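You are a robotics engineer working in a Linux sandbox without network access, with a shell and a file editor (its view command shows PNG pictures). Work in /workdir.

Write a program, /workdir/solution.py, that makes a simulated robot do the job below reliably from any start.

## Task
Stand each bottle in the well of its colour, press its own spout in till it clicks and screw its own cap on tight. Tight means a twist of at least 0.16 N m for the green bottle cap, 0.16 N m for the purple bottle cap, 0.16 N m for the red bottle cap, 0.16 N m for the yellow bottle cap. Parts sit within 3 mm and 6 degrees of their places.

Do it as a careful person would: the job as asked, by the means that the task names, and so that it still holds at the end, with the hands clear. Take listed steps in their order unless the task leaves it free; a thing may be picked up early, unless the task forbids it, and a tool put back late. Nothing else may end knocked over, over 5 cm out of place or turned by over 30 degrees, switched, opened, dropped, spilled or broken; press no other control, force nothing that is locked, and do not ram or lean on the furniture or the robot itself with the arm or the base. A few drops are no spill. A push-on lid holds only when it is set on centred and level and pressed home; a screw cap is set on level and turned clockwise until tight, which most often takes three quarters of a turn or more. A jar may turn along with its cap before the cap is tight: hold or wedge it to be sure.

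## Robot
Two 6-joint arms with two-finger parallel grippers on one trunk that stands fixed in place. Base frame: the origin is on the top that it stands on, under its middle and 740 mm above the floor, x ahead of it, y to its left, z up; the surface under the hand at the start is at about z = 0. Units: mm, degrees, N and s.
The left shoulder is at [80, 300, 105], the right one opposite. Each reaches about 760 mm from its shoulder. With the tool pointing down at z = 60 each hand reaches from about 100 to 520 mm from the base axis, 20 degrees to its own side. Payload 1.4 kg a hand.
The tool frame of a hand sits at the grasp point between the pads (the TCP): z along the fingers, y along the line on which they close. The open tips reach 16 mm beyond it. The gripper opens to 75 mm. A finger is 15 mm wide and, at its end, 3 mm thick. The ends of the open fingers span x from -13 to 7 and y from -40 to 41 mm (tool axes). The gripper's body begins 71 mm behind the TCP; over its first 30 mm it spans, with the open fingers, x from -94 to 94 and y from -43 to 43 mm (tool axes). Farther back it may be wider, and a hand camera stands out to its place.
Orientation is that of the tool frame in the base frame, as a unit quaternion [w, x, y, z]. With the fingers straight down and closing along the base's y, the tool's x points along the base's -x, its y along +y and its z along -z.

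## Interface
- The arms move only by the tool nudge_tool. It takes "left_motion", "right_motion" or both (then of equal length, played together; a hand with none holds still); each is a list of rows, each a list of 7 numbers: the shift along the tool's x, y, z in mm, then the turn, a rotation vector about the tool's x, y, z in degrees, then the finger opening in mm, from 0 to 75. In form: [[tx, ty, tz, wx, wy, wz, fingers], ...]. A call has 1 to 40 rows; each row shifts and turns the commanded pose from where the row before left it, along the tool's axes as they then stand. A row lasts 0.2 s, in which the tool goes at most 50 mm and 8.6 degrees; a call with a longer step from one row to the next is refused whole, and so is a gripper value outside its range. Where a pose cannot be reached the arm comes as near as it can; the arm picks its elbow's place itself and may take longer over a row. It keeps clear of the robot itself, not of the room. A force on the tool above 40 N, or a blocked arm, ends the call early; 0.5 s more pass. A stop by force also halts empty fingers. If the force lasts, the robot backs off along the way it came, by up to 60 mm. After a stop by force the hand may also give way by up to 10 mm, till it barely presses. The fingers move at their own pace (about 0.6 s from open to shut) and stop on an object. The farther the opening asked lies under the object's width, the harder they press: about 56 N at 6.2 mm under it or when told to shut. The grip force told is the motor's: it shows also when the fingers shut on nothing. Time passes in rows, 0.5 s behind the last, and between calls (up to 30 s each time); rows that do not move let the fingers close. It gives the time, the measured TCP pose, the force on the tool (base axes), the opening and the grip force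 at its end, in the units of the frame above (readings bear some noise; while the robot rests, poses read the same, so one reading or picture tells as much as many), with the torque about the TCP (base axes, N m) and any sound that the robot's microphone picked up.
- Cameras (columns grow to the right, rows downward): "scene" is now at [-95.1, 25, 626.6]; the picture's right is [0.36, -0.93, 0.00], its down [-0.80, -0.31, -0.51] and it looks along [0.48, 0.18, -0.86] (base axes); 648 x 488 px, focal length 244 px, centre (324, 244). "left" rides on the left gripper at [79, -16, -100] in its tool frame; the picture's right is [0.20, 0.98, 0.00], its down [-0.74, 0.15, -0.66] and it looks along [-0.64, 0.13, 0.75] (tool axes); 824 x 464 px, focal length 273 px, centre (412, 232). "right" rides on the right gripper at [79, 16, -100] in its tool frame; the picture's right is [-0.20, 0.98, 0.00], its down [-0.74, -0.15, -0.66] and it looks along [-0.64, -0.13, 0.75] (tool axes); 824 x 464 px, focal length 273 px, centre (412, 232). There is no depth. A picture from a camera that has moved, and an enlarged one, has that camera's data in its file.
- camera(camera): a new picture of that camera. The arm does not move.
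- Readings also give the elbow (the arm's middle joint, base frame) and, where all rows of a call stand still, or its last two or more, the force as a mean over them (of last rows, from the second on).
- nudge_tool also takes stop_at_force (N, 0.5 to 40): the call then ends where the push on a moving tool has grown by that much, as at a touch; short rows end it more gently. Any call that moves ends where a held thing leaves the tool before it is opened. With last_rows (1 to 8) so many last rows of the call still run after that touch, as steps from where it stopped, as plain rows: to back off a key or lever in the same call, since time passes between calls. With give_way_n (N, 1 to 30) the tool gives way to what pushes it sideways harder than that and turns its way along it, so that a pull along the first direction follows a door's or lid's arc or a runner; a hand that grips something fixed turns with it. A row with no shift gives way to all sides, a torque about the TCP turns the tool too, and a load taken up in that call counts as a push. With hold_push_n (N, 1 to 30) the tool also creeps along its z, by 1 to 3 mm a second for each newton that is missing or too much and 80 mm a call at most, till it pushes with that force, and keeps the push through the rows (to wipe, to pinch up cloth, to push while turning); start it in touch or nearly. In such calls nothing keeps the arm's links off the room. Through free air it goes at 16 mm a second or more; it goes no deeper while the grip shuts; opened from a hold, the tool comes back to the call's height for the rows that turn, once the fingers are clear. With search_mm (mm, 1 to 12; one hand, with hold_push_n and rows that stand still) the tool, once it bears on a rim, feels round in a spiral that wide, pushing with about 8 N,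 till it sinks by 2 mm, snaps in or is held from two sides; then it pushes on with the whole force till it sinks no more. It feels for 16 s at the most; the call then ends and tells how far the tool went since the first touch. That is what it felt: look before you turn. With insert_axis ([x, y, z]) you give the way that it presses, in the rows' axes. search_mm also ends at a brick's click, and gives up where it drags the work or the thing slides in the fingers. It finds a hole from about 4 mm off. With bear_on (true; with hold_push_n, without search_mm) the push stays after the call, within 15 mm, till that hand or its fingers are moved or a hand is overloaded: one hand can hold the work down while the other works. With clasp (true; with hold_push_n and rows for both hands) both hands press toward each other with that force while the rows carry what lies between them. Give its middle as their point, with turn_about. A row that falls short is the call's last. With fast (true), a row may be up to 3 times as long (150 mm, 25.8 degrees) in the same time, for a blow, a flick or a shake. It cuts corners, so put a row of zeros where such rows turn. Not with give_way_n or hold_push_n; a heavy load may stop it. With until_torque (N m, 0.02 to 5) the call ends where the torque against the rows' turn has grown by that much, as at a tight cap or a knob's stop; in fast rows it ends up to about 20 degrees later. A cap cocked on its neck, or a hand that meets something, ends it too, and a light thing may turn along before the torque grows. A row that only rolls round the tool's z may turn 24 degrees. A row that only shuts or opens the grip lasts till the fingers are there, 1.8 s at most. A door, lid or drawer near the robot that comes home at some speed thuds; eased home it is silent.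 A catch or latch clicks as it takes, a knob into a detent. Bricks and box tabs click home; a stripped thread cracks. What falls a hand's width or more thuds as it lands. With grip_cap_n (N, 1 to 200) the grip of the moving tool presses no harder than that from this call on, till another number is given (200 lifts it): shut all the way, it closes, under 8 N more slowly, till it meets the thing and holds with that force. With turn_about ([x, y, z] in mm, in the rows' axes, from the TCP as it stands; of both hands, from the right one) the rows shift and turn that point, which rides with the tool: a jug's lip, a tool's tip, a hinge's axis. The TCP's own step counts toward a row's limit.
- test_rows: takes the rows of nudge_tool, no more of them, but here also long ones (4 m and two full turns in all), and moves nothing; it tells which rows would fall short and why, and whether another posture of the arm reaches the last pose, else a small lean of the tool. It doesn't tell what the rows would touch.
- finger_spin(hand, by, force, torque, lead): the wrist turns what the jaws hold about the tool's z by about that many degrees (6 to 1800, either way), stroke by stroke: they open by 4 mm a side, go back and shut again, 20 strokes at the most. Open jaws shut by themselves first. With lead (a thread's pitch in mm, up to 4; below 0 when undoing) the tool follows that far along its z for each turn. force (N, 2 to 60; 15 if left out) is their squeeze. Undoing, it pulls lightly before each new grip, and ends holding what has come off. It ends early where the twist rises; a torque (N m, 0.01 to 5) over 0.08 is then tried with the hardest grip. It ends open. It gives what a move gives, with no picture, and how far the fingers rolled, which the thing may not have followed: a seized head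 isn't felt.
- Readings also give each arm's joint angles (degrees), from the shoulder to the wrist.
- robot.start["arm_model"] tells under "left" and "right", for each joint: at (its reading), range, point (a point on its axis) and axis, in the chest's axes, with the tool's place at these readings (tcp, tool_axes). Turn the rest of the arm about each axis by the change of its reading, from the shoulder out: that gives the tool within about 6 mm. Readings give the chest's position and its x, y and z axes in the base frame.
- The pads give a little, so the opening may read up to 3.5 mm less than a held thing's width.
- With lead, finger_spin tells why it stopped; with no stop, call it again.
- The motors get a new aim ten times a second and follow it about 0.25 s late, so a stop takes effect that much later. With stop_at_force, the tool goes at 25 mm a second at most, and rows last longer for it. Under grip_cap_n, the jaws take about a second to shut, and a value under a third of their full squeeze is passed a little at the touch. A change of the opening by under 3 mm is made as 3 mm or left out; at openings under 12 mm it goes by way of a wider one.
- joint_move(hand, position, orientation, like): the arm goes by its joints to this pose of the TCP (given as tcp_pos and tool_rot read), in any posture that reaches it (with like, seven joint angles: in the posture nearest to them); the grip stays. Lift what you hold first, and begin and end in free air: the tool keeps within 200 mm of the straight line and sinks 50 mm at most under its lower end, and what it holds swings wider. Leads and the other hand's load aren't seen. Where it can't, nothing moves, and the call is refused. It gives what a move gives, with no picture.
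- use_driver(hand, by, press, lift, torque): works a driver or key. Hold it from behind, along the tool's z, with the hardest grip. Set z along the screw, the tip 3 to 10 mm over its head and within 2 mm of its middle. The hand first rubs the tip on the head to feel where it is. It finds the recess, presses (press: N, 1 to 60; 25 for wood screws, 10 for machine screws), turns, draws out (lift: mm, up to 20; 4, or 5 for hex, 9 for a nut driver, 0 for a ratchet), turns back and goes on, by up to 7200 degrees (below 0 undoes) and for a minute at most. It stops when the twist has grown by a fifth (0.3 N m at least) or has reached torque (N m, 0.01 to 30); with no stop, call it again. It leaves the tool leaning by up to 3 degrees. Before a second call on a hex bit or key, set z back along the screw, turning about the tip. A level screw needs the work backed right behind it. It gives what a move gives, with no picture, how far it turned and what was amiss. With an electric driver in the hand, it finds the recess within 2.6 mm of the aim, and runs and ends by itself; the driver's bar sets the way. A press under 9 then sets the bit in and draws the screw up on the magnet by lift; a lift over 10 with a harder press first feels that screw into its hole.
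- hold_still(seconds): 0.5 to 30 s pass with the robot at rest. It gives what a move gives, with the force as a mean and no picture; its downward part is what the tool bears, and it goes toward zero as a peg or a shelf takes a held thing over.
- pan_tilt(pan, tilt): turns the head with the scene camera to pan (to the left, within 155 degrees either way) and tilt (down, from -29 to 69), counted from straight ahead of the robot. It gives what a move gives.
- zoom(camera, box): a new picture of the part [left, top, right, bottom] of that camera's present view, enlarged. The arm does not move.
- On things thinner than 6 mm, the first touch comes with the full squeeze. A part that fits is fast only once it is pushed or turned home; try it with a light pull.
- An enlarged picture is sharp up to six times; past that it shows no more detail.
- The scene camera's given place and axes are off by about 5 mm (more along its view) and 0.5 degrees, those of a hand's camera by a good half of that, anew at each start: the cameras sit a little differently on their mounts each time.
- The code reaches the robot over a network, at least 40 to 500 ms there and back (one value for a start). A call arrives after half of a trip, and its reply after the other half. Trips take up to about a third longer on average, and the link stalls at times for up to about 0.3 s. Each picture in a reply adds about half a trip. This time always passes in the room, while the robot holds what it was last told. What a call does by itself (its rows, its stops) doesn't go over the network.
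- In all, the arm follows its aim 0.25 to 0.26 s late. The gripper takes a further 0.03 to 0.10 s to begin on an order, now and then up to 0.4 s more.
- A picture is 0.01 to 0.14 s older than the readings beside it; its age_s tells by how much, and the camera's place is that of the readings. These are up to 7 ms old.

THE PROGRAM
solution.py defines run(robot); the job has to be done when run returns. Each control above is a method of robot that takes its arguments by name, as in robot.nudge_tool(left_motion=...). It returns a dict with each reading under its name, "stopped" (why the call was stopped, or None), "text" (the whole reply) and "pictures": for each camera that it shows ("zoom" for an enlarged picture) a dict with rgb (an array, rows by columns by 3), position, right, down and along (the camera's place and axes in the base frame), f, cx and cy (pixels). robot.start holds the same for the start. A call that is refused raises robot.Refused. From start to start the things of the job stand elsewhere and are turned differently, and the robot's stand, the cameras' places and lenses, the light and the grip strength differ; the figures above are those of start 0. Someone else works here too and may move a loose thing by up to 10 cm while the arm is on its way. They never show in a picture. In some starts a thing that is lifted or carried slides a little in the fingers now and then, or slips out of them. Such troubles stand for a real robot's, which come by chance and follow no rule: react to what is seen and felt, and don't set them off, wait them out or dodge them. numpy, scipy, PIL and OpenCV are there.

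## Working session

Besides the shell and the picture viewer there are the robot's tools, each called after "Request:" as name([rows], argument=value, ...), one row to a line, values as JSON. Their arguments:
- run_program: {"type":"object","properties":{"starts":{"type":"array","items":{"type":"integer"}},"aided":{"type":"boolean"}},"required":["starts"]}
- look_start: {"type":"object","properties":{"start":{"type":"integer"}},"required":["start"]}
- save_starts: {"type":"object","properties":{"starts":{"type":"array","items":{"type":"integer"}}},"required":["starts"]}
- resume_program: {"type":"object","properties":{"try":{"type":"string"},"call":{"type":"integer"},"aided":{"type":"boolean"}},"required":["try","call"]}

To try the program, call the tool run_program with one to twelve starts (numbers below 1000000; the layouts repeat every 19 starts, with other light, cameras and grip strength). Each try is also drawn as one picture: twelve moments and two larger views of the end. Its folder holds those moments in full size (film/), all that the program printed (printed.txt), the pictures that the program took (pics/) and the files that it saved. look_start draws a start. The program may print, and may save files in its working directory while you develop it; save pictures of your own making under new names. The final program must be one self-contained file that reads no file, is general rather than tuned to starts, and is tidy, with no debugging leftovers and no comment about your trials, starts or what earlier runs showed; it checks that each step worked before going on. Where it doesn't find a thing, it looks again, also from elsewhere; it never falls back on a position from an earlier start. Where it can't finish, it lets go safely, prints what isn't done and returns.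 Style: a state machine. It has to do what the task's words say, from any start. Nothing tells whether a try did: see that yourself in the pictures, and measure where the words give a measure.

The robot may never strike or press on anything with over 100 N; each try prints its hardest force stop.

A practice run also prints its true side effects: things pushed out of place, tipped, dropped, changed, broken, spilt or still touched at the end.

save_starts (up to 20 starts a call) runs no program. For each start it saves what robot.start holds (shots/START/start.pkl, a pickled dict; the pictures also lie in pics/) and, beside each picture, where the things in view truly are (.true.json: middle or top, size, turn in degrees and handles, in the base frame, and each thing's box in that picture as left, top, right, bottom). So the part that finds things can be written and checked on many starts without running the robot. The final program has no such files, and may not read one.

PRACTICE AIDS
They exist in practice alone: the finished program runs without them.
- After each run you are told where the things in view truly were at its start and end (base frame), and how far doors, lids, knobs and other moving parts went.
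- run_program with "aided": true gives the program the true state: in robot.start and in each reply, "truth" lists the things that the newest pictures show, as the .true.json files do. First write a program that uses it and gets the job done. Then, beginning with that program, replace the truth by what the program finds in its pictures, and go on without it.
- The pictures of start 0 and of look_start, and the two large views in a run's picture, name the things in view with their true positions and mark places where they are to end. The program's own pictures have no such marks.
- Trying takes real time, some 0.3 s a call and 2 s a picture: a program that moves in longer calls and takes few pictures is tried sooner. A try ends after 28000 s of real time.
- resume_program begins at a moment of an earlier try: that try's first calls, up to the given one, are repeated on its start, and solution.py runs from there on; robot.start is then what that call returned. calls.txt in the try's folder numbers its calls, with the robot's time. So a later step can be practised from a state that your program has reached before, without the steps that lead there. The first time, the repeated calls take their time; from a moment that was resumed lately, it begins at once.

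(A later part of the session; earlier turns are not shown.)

```bash
cd /workdir && ls -la . src dev && cat src/10_geometry.py src/20_things.py
```

```text
.:
total 52
drwxr-xr-x 10 agent agent 4096 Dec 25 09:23 .
drwxr-xr-x 22 root  root  4096 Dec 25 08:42 ..
drwxr-xr-x  2 agent agent 4096 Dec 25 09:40 data
drwxr-xr-x  2 agent agent 4096 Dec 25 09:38 dev
drwxr-xr-x  2 agent agent 4096 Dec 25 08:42 pics
drwxr-xr-x 26 agent agent 4096 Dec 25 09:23 runs
drwxr-xr-x 21 agent agent 4096 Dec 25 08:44 shots
-rw-r--r--  1 agent agent 4653 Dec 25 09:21 solution.py
drwxr-xr-x  2 agent agent 4096 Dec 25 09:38 src
drwxr-xr-x  3 agent agent 4096 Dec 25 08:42 start0
drwxr-xr-x  2 agent agent 4096 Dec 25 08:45 v

dev:
total 108
drwxr-xr-x  2 agent agent  4096 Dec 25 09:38 .
drwxr-xr-x 10 agent agent  4096 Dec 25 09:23 ..
-rw-r--r--  1 agent agent 13192 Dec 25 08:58 ba.pkl
-rw-r--r--  1 agent agent  6264 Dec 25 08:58 ba.py
-rw-r--r--  1 agent agent  1587 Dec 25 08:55 c0.py
-rw-r--r--  1 agent agent   989 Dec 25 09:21 collect.py
-rw-r--r--  1 agent agent   952 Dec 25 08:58 err.py
-rw-r--r--  1 agent agent  2179 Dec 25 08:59 err2.py
-rw-r--r--  1 agent agent  1343 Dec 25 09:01 g0.py
-rw-r--r--  1 agent agent  3062 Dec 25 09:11 g1.py
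-rw-r--r--  1 agent agent   837 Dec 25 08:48 k0.py
-rw-r--r--  1 agent agent  1983 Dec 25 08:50 kin.py
-rw-r--r--  1 agent agent  1171 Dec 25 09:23 l0.py
-rw-r--r--  1 agent agent   929 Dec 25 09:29 lib.py
-rw-r--r--  1 agent agent   707 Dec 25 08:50 mont.py
-rw-r--r--  1 agent agent  1408 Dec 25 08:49 p1.py
-rw-r--r--  1 agent agent  2609 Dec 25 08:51 p2.py
-rw-r--r--  1 agent agent  2799 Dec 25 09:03 p3.py
-rw-r--r--  1 agent agent  1250 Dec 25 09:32 t_b.py
-rw-r--r--  1 agent agent  1203 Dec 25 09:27 t_cap.py
-rw-r--r--  1 agent agent  2316 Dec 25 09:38 t_plan.py
-rw-r--r--  1 agent agent  1243 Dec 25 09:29 t_survey.py
-rw-r--r--  1 agent agent  3692 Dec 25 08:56 vis.py

src:
total 68
drwxr-xr-x  2 agent agent  4096 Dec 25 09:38 .
drwxr-xr-x 10 agent agent  4096 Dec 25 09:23 ..
-rw-r--r--  1 agent agent  3700 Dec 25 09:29 10_geometry.py
-rw-r--r--  1 agent agent  6105 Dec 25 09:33 20_things.py
-rw-r--r--  1 agent agent 14965 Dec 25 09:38 30_vision.py
-rw-r--r--  1 agent agent  6464 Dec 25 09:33 40_world.py
-rw-r--r--  1 agent agent  8735 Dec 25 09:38 50_arm.py
-rw-r--r--  1 agent agent  9773 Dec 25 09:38 60_planner.py
"""Stands four bottles in their wells, presses their spouts in and screws their caps on.

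Lengths are in mm, angles in degrees. Poses are 4 x 4 matrices, and most functions take
whole stacks of them.
"""
from itertools import permutations

import cv2
import numpy as np
from scipy.optimize import least_squares
from scipy.sparse.csgraph import dijkstra
from scipy.spatial.transform import Rotation

RNG = np.random.default_rng(0)


class Trouble(Exception):
    """A step did not work out."""


# ---------------------------------------------------------------- poses and kinematics

X, Y, Z = range(3)


def shift(x=0.0, y=0.0, z=0.0):
    xyz = np.stack(np.broadcast_arrays(x, y, z), -1)
    pose = np.tile(np.eye(4), xyz.shape[:-1] + (1, 1))
    pose[..., :3, 3] = xyz
    return pose


def turn(axis, degrees):
    angle = np.radians(degrees)
    i, j = (axis + 1) % 3, (axis + 2) % 3
    pose = np.tile(np.eye(4), np.shape(angle) + (1, 1))
    pose[..., i, i] = pose[..., j, j] = np.cos(angle)
    pose[..., j, i], pose[..., i, j] = np.sin(angle), -np.sin(angle)
    return pose


def make_pose(rotation, position):
    pose = shift(*position)
    pose[:3, :3] = rotation.as_matrix()
    return pose


def twist(step):
    """The pose for a shift and a rotation vector."""
    return make_pose(Rotation.from_rotvec(step[3:6], degrees=True), step[:3])


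def untwist(pose):
    rotation = Rotation.from_matrix(pose[..., :3, :3]).as_rotvec(degrees=True)
    return np.concatenate([pose[..., :3, 3], rotation], -1)


def nudged(pose, step, pivot):
    """The pose after a step in the axes of its parent frame, turning about the pivot."""
    return shift(*pivot) @ twist(step) @ shift(*-pivot) @ pose


def inv(pose):
    return np.linalg.inv(pose)


def apply(pose, points):
    points = np.asarray(points, float)
    moved = np.atleast_2d(points) @ np.swapaxes(pose[..., :3, :3], -1, -2) + pose[..., None, :3, 3]
    return moved[..., 0, :] if points.ndim == 1 else moved


def norm(vectors):
    return np.linalg.norm(vectors, axis=-1)


def tilt(pose):
    """The angle between a pose's z and the vertical."""
    return np.degrees(np.arccos(np.clip(pose[..., 2, 2], -1, 1)))


def grid(*axes):
    """All combinations of the given values, one to a row."""
    return np.stack(np.meshgrid(*axes, indexing='ij'), -1).reshape(-1, len(axes)).astype(float)


def chain(q):
    """The frames of upper arm, forearm, wrist and tool in an arm's own frame."""
    q = np.moveaxis(np.asarray(q, float), -1, 0)
    upper = turn(Z, q[0]) @ shift(20) @ turn(Y, q[1])
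    fore = upper @ shift(z=264) @ turn(Y, q[2])
    wrist = fore @ shift(245, 0, 60) @ turn(Y, q[3])
    tool = wrist @ shift(74) @ turn(Z, q[4]) @ turn(X, q[5]) @ shift(166.3, 0, -44) @ turn(Y, 90)
    return upper, fore, wrist, tool


def solve_chain(tool):
    """The joint angles for a tool pose in an arm's own frame; NaN where it is too far."""
    x, y, z = np.moveaxis(apply(tool, [-44, 0, -166.3]), -1, 0)
    swing = np.degrees(np.arctan2(y, x))
    hand = turn(Z, -swing) @ tool @ turn(Y, -90)
    pitch = np.arctan2(-hand[..., 2, 0], hand[..., 0, 0])
    out, up = np.hypot(x, y) - 20 - 74 * np.cos(pitch), z + 74 * np.sin(pitch)
    span, fore = np.hypot(out, up), np.hypot(245, 60)
    with np.errstate(invalid='ignore'):
        shoulder = np.arctan2(out, up) - np.arccos((264**2 + span**2 - fore**2) / (2 * 264 * span))
        elbow = np.arccos((span**2 - 264**2 - fore**2) / (2 * 264 * fore)) - np.arctan2(245, 60)
    return np.degrees(np.stack([
        np.radians(swing), shoulder, elbow, pitch - shoulder - elbow,
        np.arcsin(np.clip(hand[..., 1, 0], -1, 1)), np.arctan2(-hand[..., 1, 2], hand[..., 1, 1])], -1))


# ---------------------------------------------------------------- the things of the job

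COLOURS = {'green': 1, 'purple': 2, 'red': 4, 'yellow': 8}      # bits of a picture's labels
PAINT, WOOD, DARK, PLAIN = 15, 16, 32, 64

RACK_TOP, WELL_FLOOR, WELL_X = 31.5, 8.0, (108.0, 36.0, -36.0, -108.0)
NECK_TOP, PLUG_LENGTH, CAP_SEAT = 88.0, 9.7, 71.0
SHEET = turn(X, 62)                                             # the leaflet leans back


def prism(half_x, half_y, corner, low, high, taper=1.0):
    """The vertices of an upright prism with rounded corners; all corner, it is a cylinder."""
    angle = (np.arange(48) + 0.5) * np.pi / 24
    around = np.column_stack([np.cos(angle), np.sin(angle)])
    ring = np.sign(around) * [half_x - corner, half_y - corner] + corner * around
    return np.vstack([np.insert(ring, 2, low, 1), np.insert(ring * taper, 2, high, 1)])


def rod(radius, low, high, top_radius=None):
    return prism(radius, radius, radius, low, high, (top_radius or radius) / radius)


def probes(points, bits=0, normal=(0, 0, 0)):
    """Points that show these labels (0: the thing's own colour) when they face a camera."""
    return np.array([[*point, *normal, bits] for point in points], float)


def solid(half_x, half_y, low, high, corner=0.0, at=np.eye(4)):
    return at @ shift(z=(low + high) / 2), (half_x, half_y, (high - low) / 2), corner


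class Shape:
    """Convex pieces that give the outline, probes to search with, and solids to keep off.

    A part's origin is the middle of its lower end, as it is when fitted.
    """

    def __init__(self, pieces, probe_list, solids, height=0.0, radius=0.0, blinds=()):
        self.pieces, self.probes, self.solids = pieces, np.vstack(probe_list), solids
        self.height, self.radius, self.blinds = height, radius, blinds
        self.middle = np.array([0, 0, height / 2])
        self.lying = shift(z=radius) @ turn(Y, 90) @ shift(z=-height / 2)


def bottle_shape():
    marks = [probes([[0, 0, 86], [0, 0, 80]], PLAIN | DARK)]
    for side in turn(Z, [0, 90, 180, 270]):
        marks += [probes(apply(side, grid([18], [-15, 0, 15], [3, 14, 26, 65])), 0, side[:3, 0]),
                  probes(apply(side, grid([18], [-11, 11], [35])), PLAIN | DARK, side[:3, 0]),
                  probes(apply(side, grid([16], [-15, -8, 0, 8, 15], [69.5])), 0, side[:3, :3] @ [0.5, 0, 0.7])]
    return Shape([prism(18, 18, 2.4, 0, 69.5)], marks,
                 [solid(18, 18, 0, 70, 2), solid(12, 12, 70, NECK_TOP, 12)], NECK_TOP, 18,
                 blinds=[rod(13, 70, NECK_TOP + 1)])


def spout_shape():
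    pieces = [np.vstack([rod(5.75, 0, 0), rod(6.75, 1, PLUG_LENGTH)]),
              rod(10.2, PLUG_LENGTH, 18.8), rod(5.75, 18.8, 32, 1.8)]
    inner = [rod(5.6, 1.2, 6)[::8], rod(9, 10.8, 17.7)[::6], rod(3.8, 22, 30.5, 1)[::12]]
    return Shape(pieces, [probes(np.vstack(inner))],
                 [solid(7, 7, 0, 10, 7), solid(10.2, 10.2, 10, 19, 10.2), solid(4, 4, 19, 32, 4)],
                 32, 10.3)


def cap_shape():
    inner = [rod(14.5, 1.5, 42.5)[::6], rod(14.5, 15, 29)[::8], rod(6, 12, 32)[::12]]
    return Shape([np.vstack([rod(15.85, 0, 43), rod(14.85, 44, 44)])], [probes(np.vstack(inner))],
                 [solid(16, 16, 0, 44, 16)], 44, 16)


def rack_shape():
    between = (142, 72, 0, -72, -142)
    top = [probes(grid(np.linspace(-140, 140, 9), [-30], [RACK_TOP]), WOOD),
           probes(grid(between, [-15, 5, 30], [RACK_TOP]), WOOD),
           probes(grid(np.add.outer(WELL_X, [-20, 0, 20]).ravel(), [28], [RACK_TOP]), PAINT)]
    rails = [solid(144.6, 7.4, 0, RACK_TOP, at=shift(y=y)) for y in (-26.3, 26.3)]
    blocks = [solid(17.1, 33, 0, RACK_TOP, at=shift(x)) for x in between[1:-1]]
    ends = [solid(8.8, 33, 0, RACK_TOP, at=shift(x)) for x in (-135.8, 135.8)]
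    return Shape([grid([-144.6, 144.6], [-33.7, 33.7], [0, RACK_TOP])], top,
                 rails + blocks + ends + [solid(168, 14, 0, WELL_FLOOR)], RACK_TOP)


def board_shape():
    top = probes(grid(np.linspace(-96, 96, 7), [-21, 21], [15]), WOOD)
    around = probes(np.vstack([grid([-80, 0, 80], [-40, 40], [15]), grid([-115, 115], [0], [15])]), PLAIN)
    return Shape([grid([-100, 100], [-25, 25], [0, 15])], [top, around], [solid(100, 25, 0, 15)], 15)


def leaflet_shape():
    """The leaflet is known by the three racks drawn on it; its origin is under its front edge."""
    drawn = [np.linspace(start, end, 8) for start, end in (
        ([-181, 209, 0], [-88, 192, 0]), ([-51, 61, 0], [47, 46, 0]), ([85, 64, 0], [183, 64, 0]))]
    blank = [line[::2] + [0, up, 0] for line, up in zip(drawn + drawn[::2], (-20, -21, -18, 20, 18))]
    return Shape([apply(SHEET, grid([-210, 210], [0, 300], [0]))],
                 [probes(apply(SHEET, np.vstack(drawn * 2)), PAINT | WOOD),
                  probes(apply(SHEET, np.vstack(blank)), PLAIN)],
                 [solid(215, 155, -50, 4, at=SHEET @ shift(y=150)), solid(215, 60, 0, 150, at=shift(y=140))])


SHAPES = {'bottle': bottle_shape(), 'spout': spout_shape(), 'cap': cap_shape(),
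          'rack': rack_shape(), 'board': board_shape(), 'leaflet': leaflet_shape()}
TAG = grid([-23.8, 23.8], [22.3, 34.1], [10.8, 31.9])


class Thing:
    def __init__(self, kind, colour=None):
        self.kind, self.colour, self.shape = kind, colour, SHAPES[kind]
        self.name = f'{colour} {kind}' if colour else kind
        self.bits = COLOURS.get(colour, WOOD | PAINT if kind == 'leaflet' else WOOD)
        self.faces = [(self.shape.pieces, self.bits)]           # outlines with their labels
        self.pose = None                                        # None while it isn't found
        self.held = None                                        # its pose in the tool's frame
        self.evidence = 0.0                                     # for which end of a cap is open
        self.placed = False                                     # in its well, or on its bottle
        self.done = False

    @property
    def middle(self):
        return apply(self.pose, self.shape.middle)

    @property
    def upright(self):
        return tilt(self.pose) < 25
```

```bash
cd /workdir && cat src/30_vision.py src/40_world.py
```

```text
# ---------------------------------------------------------------- vision

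EDGE_NOISE = 0.2                # of an outline, per stretch of EDGE_STRETCH
EDGE_STRETCH = 8.0
FIXED = np.full(6, 1e-3)        # spreads of a pose: three shifts, three turns
ON_TABLE = np.array([20, 20, 0.3, 1, 1, 20])
LEVEL = np.array([20, 20, 1e-3, 1e-3, 1e-3, 20])


def white_of(rgb):
    """The colour cast of a picture, from its bright grey parts."""
    pixels = rgb[::3, ::3].reshape(-1, 3).astype(np.float32) + 1
    high, low = pixels.max(1), pixels.min(1)
    grey = (high > 0.75 * np.percentile(high, 90)) & (high - low < 0.25 * high) & (high < 250)
    if grey.sum() < 100:
        return np.ones(3)
    return np.median(pixels[grey] / pixels[grey].mean(1, keepdims=True), 0)


def camera_pose(picture):
    axes = np.column_stack([picture['right'], picture['down'], picture['along']])
    return make_pose(Rotation.from_matrix(axes), picture['position'])


def stitch(tiles):
    """Joins enlarged parts of one view into one picture."""
    cx, cy = (max(tile[key] for tile in tiles) for key in ('cx', 'cy'))
    corners = [(round(cy - tile['cy']), round(cx - tile['cx'])) for tile in tiles]
    height, width = tiles[0]['rgb'].shape[:2]
    rgb = np.zeros((*(np.max(corners, 0) + (height, width)), 3), np.uint8)
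    for (top, left), tile in zip(corners, tiles):
        rgb[top:top + height, left:left + width] = tile['rgb']
    return dict(tiles[0], rgb=rgb, cx=cx, cy=cy)


def sample(image, pixels, how=cv2.INTER_LINEAR):
    pixels = pixels.astype(np.float32)
    return cv2.remap(image, pixels[..., 0], pixels[..., 1], how, borderMode=cv2.BORDER_REPLICATE)


class View:
    """A picture with its camera's pose and a colour label for each pixel."""

    def __init__(self, picture, white, pose):
        self.pose, self.f = pose, picture['f']
        self.centre = np.array([picture['cx'], picture['cy']]) - 0.5
        self.size = np.array(picture['rgb'].shape[1::-1])
        self.rgb = cv2.GaussianBlur(picture['rgb'] / np.float32(white), (0, 0), 0.7)
        hue, saturation, value = cv2.split(cv2.cvtColor(self.rgb, cv2.COLOR_RGB2HSV))
        self.labels = np.where(value < 0.45 * np.percentile(value[::4, ::4], 80), DARK, PLAIN).astype(np.uint8)
        for bits, low, high, least in ((WOOD, 18, 40, 0.27), (1, 85, 135, 0.27), (2, 250, 300, 0.18),
                                       (4, 340, 370, 0.22), (8, 35.5, 55, 0.45)):
            self.labels[((hue - low) % 360 < high - low) & (saturation > least)
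                        & (saturation * value > 12)] = bits

    def project(self, points):
        """Pixels and depths of points."""
        local = apply(inv(self.pose), points)
        depth = np.maximum(local[..., 2], 1e-3)
        return self.centre + self.f * local[..., :2] / depth[..., None], depth

    def shows(self, pixels, border=0):
        return ((pixels >= border) & (pixels < self.size - 1 - border)).all(-1)

    def cast(self, pixels, height):
        """Where the rays through pixels come down to a height."""
        rays = np.insert((pixels - self.centre) / self.f, 2, 1, 1) @ self.pose[:3, :3].T
        length = (height - self.pose[2, 3]) / np.minimum(rays[:, 2], -1e-3)
        return self.pose[:3, 3] + length[:, None] * rays

    def wipe(self, labels, faces, pose, margin):
        """Takes the labels of some faces out, where these are in the picture."""
        for pieces, bits in faces:
            for piece in pieces:
                pixels, depth = self.project(apply(pose, piece))
                if depth.max() > 10:
                    hull = cv2.convexHull(np.round(pixels[depth > 10]).astype(np.int32))
                    mask = np.zeros_like(labels)
                    cv2.fillConvexPoly(mask, hull, bits)
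                    cv2.polylines(mask, [hull], True, bits, 1 + min(99, int(2 * margin * self.f / depth.mean())))
                    labels &= ~mask


def probe_counts(view, labels, thing, poses):
    """For each pose, how many probes fall on their labels, on bare background, and in sight at all."""
    table = thing.shape.probes
    wanted = np.where(table[:, 6] > 0, table[:, 6], thing.bits).astype(np.uint8)
    pixels, _ = view.project(apply(poses, table[:, :3]))
    eye = apply(inv(poses), view.pose[:3, 3])
    facing = (eye @ table[:, 3:6].T - (table[:, :3] * table[:, 3:6]).sum(1)) / norm(eye)[:, None]
    weights = np.where(table[:, 3:6].any(1), np.maximum(facing - 0.1, 0), 1)
    seen = sample(labels, pixels, cv2.INTER_NEAREST) * view.shows(pixels)
    met = seen & wanted > 0
    return (weights * met).sum(-1), (weights * (~met & (seen == PLAIN))).sum(-1), weights.sum(-1) + 1e-6


def probe_shares(view, labels, thing, pose):
    (met,), (bare,), (total,) = probe_counts(view, labels, thing, pose[None])
    return met / total, bare / total


def likely_poses(view, labels, thing, rest, pixels, tries, least):
    """Slides and turns the thing, resting as given, to the few places that suit this patch best."""
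    table = thing.shape.probes
    anchors = table[table[:, 6] < PLAIN, :3]
    yaw = RNG.uniform(0, 360, tries)
    anchor = apply(turn(Z, yaw) @ rest, RNG.choice(anchors, (tries, 1)))[:, 0]
    places = np.column_stack([(view.cast(RNG.choice(pixels, tries), anchor[:, 2]) - anchor)[:, :2], yaw])

    def poses(places):
        return shift(places[:, 0], places[:, 1]) @ turn(Z, places[:, 2]) @ rest

    def score(places):
        met, bare, total = probe_counts(view, labels, thing, poses(places))
        return (met - bare / 2) / (np.percentile(total, 90) + 1e-6)

    size = np.ptp(anchors, axis=0).max()
    scores = score(places)
    sector = (yaw // 45).astype(int)
    places = places[[np.where(sector == i, scores, -9).argmax() for i in range(8)]]
    for scale in (1, 0.7, 0.5, 0.35, 0.25):
        steps = RNG.normal(size=(len(places), 60, 3)) * [size**0.5, size**0.5, 110 / size**0.5] * scale * 0.7
        steps[:, 0] = 0
        tried = places[:, None] + steps
        scores = score(tried.reshape(-1, 3)).reshape(len(places), -1)
        places = tried[np.arange(len(places)), scores.argmax(1)]
    scores = scores.max(1)
    return [poses(places)[i] for i in np.argsort(-scores)[:4] if scores[i] > max(least, scores.max() - 0.15)]


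def blobs(view, labels, bits, least_area):
    """The pixels of each patch of these labels that is large enough, in mm^2 on the table."""
    count, index, stats, middles = cv2.connectedComponentsWithStats((labels & bits > 0).astype(np.uint8))
    spots = view.cast(np.nan_to_num(middles), 15)
    area = stats[:, 4] * (view.project(spots)[1] / view.f)**2
    for i in 1 + np.flatnonzero(((area > least_area) & (stats[:, 4] > 20) & (norm(spots) < 1200))[1:]):
        left, top, width, height = stats[i, :4]
        yield np.argwhere(index[top:top + height, left:left + width] == i)[:, ::-1] + [left, top]


def covered(view, thing, pose, pixels):
    """The share of these pixels that the thing would cover."""
    mask = np.full_like(view.labels, thing.bits)
    view.wipe(mask, thing.faces, pose, 1)
    return (mask[pixels[:, 1], pixels[:, 0]] == 0).mean()


def outline(view, pieces, blinds=()):
    """Points on the outline of convex pieces, with the outward direction in the picture."""
    hulls = []
    for piece in [*pieces, *blinds]:
        pixels, depth = view.project(piece)
        if depth.min() > 10:
            order = cv2.convexHull(pixels.astype(np.float32), returnPoints=False).ravel()
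            sides = np.roll(pixels[order], -1, 0) - pixels[order]
            hulls.append((piece[order], pixels[order], sides[:, ::-1] * [1, -1] / (norm(sides)[:, None] + 1e-9)))
    points, normals = [np.zeros((0, 3))], [np.zeros((0, 2))]
    for corners, _, outward in hulls[:max(0, len(hulls) - len(blinds))]:
        sides = np.roll(corners, -1, 0) - corners
        ends = np.cumsum(norm(sides))
        along = np.arange(0.5, ends[-1], 1.0)
        i = np.searchsorted(ends, along)
        on = corners[i] + sides[i] * (1 - (ends[i] - along) / norm(sides)[i])[:, None]
        pixels = view.project(on)[0]
        free = view.shows(pixels, 4)
        for other, other_pixels, other_outward in hulls:
            if other is not corners:
                free &= ((pixels + outward[i]) @ other_outward.T - (other_pixels * other_outward).sum(1)).max(1) > 0.5
        points.append(on[free])
        normals.append(outward[i][free])
    return np.vstack(points), np.vstack(normals)


def find_edges(view, bits, pixels, normals, reach):
    """How far out along each normal the labels end, in pixels; NaN where no clear edge is near."""
    rows = np.arange(len(pixels))
    steps = np.arange(-np.ceil(reach) - 2, np.ceil(reach) + 3)
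    labels = sample(view.labels, pixels[:, None] + steps[:, None] * normals[:, None], cv2.INTER_NEAREST)
    inside = labels & bits > 0
    ends = inside[:, :-3] & inside[:, 1:-2] & ~inside[:, 2:-1] & ~inside[:, 3:] & (labels[:, 3:] > 0)
    nearest = np.where(ends, np.abs(steps[1:-2] + 0.5), np.inf).argmin(1)
    coarse = steps[nearest + 1] + 0.5
    fine = np.arange(-3.5, 3.6, 0.5)
    line = pixels[:, None] + (coarse[:, None] + fine)[..., None] * normals[:, None]
    colours = sum(sample(view.rgb, line + aside * normals[:, None, ::-1] * [1, -1]) for aside in (-1, 0, 1))
    slope = norm(colours[:, 2:] - colours[:, :-2])
    peak = slope[:, 1:-1].argmax(1) + 1
    before, top, after = (slope[rows, peak + i] for i in (-1, 0, 1))
    vertex = np.clip(0.5 * (before - after) / np.minimum(before - 2 * top + after, -1e-6), -1, 1)
    return np.where(ends[rows, nearest], coarse + fine[peak + 1] + 0.5 * vertex, np.nan)


def outline_misses(view, thing, pose, reach):
    """Outline points, the way outward at each, the gap to the edge, and whether nothing hides it."""
    found = [np.zeros((0, 8))]
    for pieces, bits in thing.faces:
        points, normals = outline(view, [apply(pose, piece) for piece in pieces],
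                                  [apply(pose, piece) for piece in thing.shape.blinds])
        if len(points):
            pixels, depth = view.project(points)
            gaps = find_edges(view, bits, pixels, normals, 1 + reach * view.f / np.median(depth))
            lean = -(normals * (pixels - view.centre)).sum(1) / view.f
            ways = np.column_stack([normals, lean]) @ view.pose[:3, :3].T
            within = sample(view.labels, (pixels - 2 * normals)[None], cv2.INTER_NEAREST)[0]
            found.append(np.column_stack([points, ways, gaps * depth / view.f, within & (bits | PLAIN) > 0]))
    found = np.vstack(found)
    return found[:, :3], found[:, 3:6], found[:, 6], found[:, 7]


class Fit:
    """Moves a camera and things, each within its spread, till outlines lie on the picture's edges.

    `poses` and `agreement` (the share of the outline that was met) follow the order of
    `guesses`, which are (thing, pose, spread); `step` and `covariance` are the camera's.
    """

    def __init__(self, view, guesses, camera_covariance=np.diag(FIXED**2), reaches=(5, 3, 2, 1, 1)):
        start = view.pose
        self.poses = [pose for _, pose, _ in guesses]
        pivots = [start[:3, 3]] + [apply(pose, thing.shape.middle) for thing, pose, _ in guesses]
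        prior = np.diag(np.concatenate([np.zeros(6)] + [spread**-2.0 for _, _, spread in guesses]))
        prior[:6, :6] = inv(camera_covariance)
        steps = np.zeros(len(prior))
        for reach in reaches:
            rows, gaps, self.agreement = [], [], []
            for i, (thing, _, _) in enumerate(guesses, 1):
                points, ways, gap, in_sight = outline_misses(view, thing, self.poses[i - 1], reach)
                row = np.zeros((len(gap), len(prior)))
                for k, sign in ((0, -1), (i, 1)):
                    lever = points - pivots[k] - steps[6 * k:6 * k + 3]
                    row[:, 6 * k:6 * k + 6] = sign * np.hstack([ways, np.radians(np.cross(lever, ways))])
                slack = 0.5 + 0.5 * view.project(pivots[i])[1] / view.f
                self.agreement.append(np.nansum(np.exp(-0.5 * (gap / slack)**2)) / max((0.5 + 0.5 * in_sight).sum(), 50))
                rows.append(row[np.isfinite(gap)])
                gaps.append(gap[np.isfinite(gap)])
            rows, gaps, change = np.vstack(rows), np.concatenate(gaps), np.zeros(len(prior))
            for tolerance in reach * np.array([1, 0.5, 0.3, 0.3]):
                weights = 1 / (1 + ((gaps - rows @ change) / tolerance)**2)**2
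                weights /= EDGE_STRETCH * max(EDGE_NOISE, reach / 8)**2
                information = prior + rows.T @ (weights[:, None] * rows)
                change = np.linalg.solve(information, rows.T @ (weights * gaps) - prior @ steps)
            steps += change
            view.pose, *self.poses = (nudged(pose, step, pivot) for pose, step, pivot in zip(
                [start] + [pose for _, pose, _ in guesses], steps.reshape(-1, 6), pivots))
        self.step, self.covariance = steps[:6], inv(information)[:6, :6]
        self.camera, view.pose = view.pose, start


def rib_contrast(view, cap, pose):
    """Above 0 if the cap's ribs are at the end that this pose takes for the open one."""
    eye = apply(inv(pose), view.pose[:3, 3])
    angle = np.arctan2(eye[1], eye[0]) + np.radians(np.arange(-51, 52, 1.5))
    roughness = []
    for heights in (np.arange(3, 19), np.arange(26, 42)):
        points = np.column_stack([np.tile(16 * np.cos(angle), 16), np.tile(16 * np.sin(angle), 16),
                                  np.repeat(heights, len(angle))])
        pixels = view.project(apply(pose, points))[0].reshape(16, -1, 2)
        own = (sample(view.labels, pixels, cv2.INTER_NEAREST) == cap.bits) & view.shows(pixels)
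        lines = sample(view.rgb, pixels).sum(2).reshape(2, 8, -1).mean(1)
        own = own.reshape(2, 8, -1).all(1)
        bends = np.abs(lines[:, :-8] - 2 * lines[:, 4:-4] + lines[:, 8:])[own[:, :-8] & own[:, 4:-4] & own[:, 8:]]
        if len(bends) < 30:
            return 0.0
        roughness.append(np.percentile(bends, 60) + 1)
    return np.log(roughness[0] / roughness[1])


def take_picture(robot, camera, pose, points=None, margin=0.0):
    """A camera's whole picture, or the part that shows the points with a margin, enlarged."""
    if points is None:
        reply = robot.camera(camera=camera)
        return reply, reply['pictures'][camera]
    whole = robot.start['pictures'][camera]
    size = np.array(whole['rgb'].shape[1::-1])
    local = apply(inv(pose), np.atleast_2d(points))
    depth = np.maximum(local[:, 2:], 30)
    low, high = (np.clip(size / 2 + whole['f'] * (local[:, :2] + way) / depth, 0, size) for way in (-margin, margin))
    low, high = low.min(0), high.max(0)
    half = size / 2 * np.clip(((high - low) / size).max(), 1 / 6, 1)
    middle = np.clip((low + high) / 2, half, size - half)
    reply = robot.zoom(camera=camera, box=[round(edge) for edge in (*(middle - half), *(middle + half))])
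    return reply, reply['pictures']['zoom']


# ---------------------------------------------------------------- what is where

def flipped(part, pose):
    """The same outline with the two ends changed over."""
    return pose @ shift(z=part.shape.height) @ turn(X, 180)


class World:
    def __init__(self):
        self.rack, self.board, self.leaflet = Thing('rack'), Thing('board'), Thing('leaflet')
        self.parts = {(kind, colour): Thing(kind, colour)
                      for kind in ('bottle', 'cap', 'spout') for colour in COLOURS}
        self.wells = {}

    def things(self):
        return [thing for thing in (self.rack, self.board, self.leaflet, *self.parts.values())
                if thing.pose is not None]

    def missing(self):
        return [thing for thing in (self.rack, self.leaflet, *self.parts.values()) if thing.pose is None]

    def floor(self, point):
        """The height of what a thing at this point would rest on."""
        x, y, _ = np.abs(apply(inv(self.rack.pose), point))
        if x < 145 and y < 34:
            return WELL_FLOOR if y < 19 and np.abs(x - np.array(WELL_X)).min() < 19 else RACK_TOP
        if self.board.pose is not None and (np.abs(apply(inv(self.board.pose), point))[:2] < (100, 25)).all():
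            return self.board.shape.height
        return 0.0

    def find_fixtures(self, view):
        """Finds the rack with the colours of its wells, the leaflet and the spout board."""
        labels = view.labels.copy()
        for thing, bits, least in ((self.rack, WOOD | PAINT, 0.8), (self.leaflet, WOOD | PAINT, 0.7),
                                   (self.board, WOOD, 0.7)):
            patches = blobs(view, labels, bits, 1000) if thing.pose is None else ()
            found = [pose for pixels in patches
                     for pose in likely_poses(view, labels, thing, np.eye(4), pixels, 4000, least)]
            if found:
                thing.pose = max(found, key=lambda pose: probe_shares(view, labels, thing, pose)[0])
                if thing is not self.leaflet:
                    thing.pose = Fit(view, [(thing, thing.pose, LEVEL)], reaches=(8, 5, 3, 2, 1)).poses[0]
                if thing is self.rack:
                    self.read_tags(view)
            if thing.pose is not None:
                view.wipe(labels, thing.faces, thing.pose, 3)

    def read_tags(self, view):
        points = apply(self.rack.pose @ shift(WELL_X), grid(np.arange(-20, 21, 4), [26, 30], [RACK_TOP]))
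        seen = sample(view.labels, view.project(points)[0], cv2.INTER_NEAREST)
        order = max(permutations(COLOURS), key=lambda order: sum(
            (row == COLOURS[colour]).sum() for row, colour in zip(seen, order)))
        self.wells = {colour: shift(x, 0, WELL_FLOOR) for colour, x in zip(order, WELL_X)}
        self.rack.faces[1:] = [([TAG + [x, 0, 0]], COLOURS[colour]) for colour, x in zip(order, WELL_X)]

    def search(self, view, labels, part, pixels):
        """The best way in which the part could lie or stand to make this patch, with a mark."""
        best = 0.0, None
        usual, other = part.shape.lying, np.eye(4)
        if part.kind == 'bottle':
            usual, other = other, usual
        for height in (0.0, WELL_FLOOR, self.board.shape.height, RACK_TOP):
            if not any(self.floor(point) == height for point in view.cast(RNG.choice(pixels, 12), height + 16)):
                continue
            for rest, bonus in ((usual, 0.15), (other, 0.0)):
                for pose in likely_poses(view, labels, part, shift(z=height) @ rest, pixels, 1500, 0.3):
                    fit = Fit(view, [(part, pose, ON_TABLE)], reaches=(3, 2, 1, 1))
                    pose = fit.poses[0]
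                    met, bare = probe_shares(view, labels, part, pose)
                    explained = covered(view, part, pose, pixels)
                    mark = fit.agreement[0] + (met + explained) / 2 - bare + (bonus if height == 0 else 0)
                    if (met > 0.4 and bare < 0.25 and explained > 0.55 and fit.agreement[0] > 0.25
                            and self.floor(apply(pose, part.shape.middle)) == height and mark > best[0]):
                        best = mark, pose
        return best

    def update(self, view, doubted=()):
        """Finds the loose parts again: first where they were, else anywhere in the picture."""
        labels = view.labels.copy()
        view.wipe(labels, self.rack.faces, self.rack.pose, 2)
        lost = []
        for part in self.parts.values():
            if part.held is not None:
                continue
            if part.pose is None or part in doubted or not (part.placed or self.confirm(view, part)):
                lost.append(part)
            else:
                view.wipe(labels, part.faces, part.pose, 2)
        for part in lost:
            unexplained = labels.copy()
            if self.leaflet.pose is not None:
                view.wipe(unexplained, self.leaflet.faces, self.leaflet.pose, 3)
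            found = [self.search(view, labels, part, pixels)
                     for pixels in blobs(view, unexplained, part.bits, part.shape.radius * part.shape.height / 4)]
            mark, pose = max(found, key=lambda hit: hit[0], default=(0, None))
            if mark > 0.9:
                self.record(view, part, pose)
                view.wipe(labels, part.faces, pose, 2)
            elif part.pose is not None and probe_shares(view, view.labels, part, part.pose)[1] > 0.6:
                part.pose = None

    def confirm(self, view, part):
        """Whether the picture shows the part where it was, or hides that place."""
        fit = Fit(view, [(part, part.pose, ON_TABLE)], reaches=(5, 3, 2, 1))
        if fit.agreement[0] > 0.6 and probe_shares(view, view.labels, part, fit.poses[0])[0] > 0.85:
            self.record(view, part, fit.poses[0])
            return True
        return probe_shares(view, view.labels, part, part.pose)[1] < 0.25

    def record(self, view, part, pose):
        """Notes a part's pose; which end of a cap is open rests on all the pictures of it."""
        if part.kind == 'cap':
            agrees = 0
            if part.pose is not None and norm(part.middle - apply(pose, part.shape.middle)) < 20:
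                agrees = np.round(part.pose[:3, 2] @ pose[:3, 2])
            evidence = rib_contrast(view, part, pose) + agrees * min(part.evidence, 0.6)
            pose, part.evidence = (pose if evidence >= 0 else flipped(part, pose)), abs(evidence)
        part.pose = pose
```

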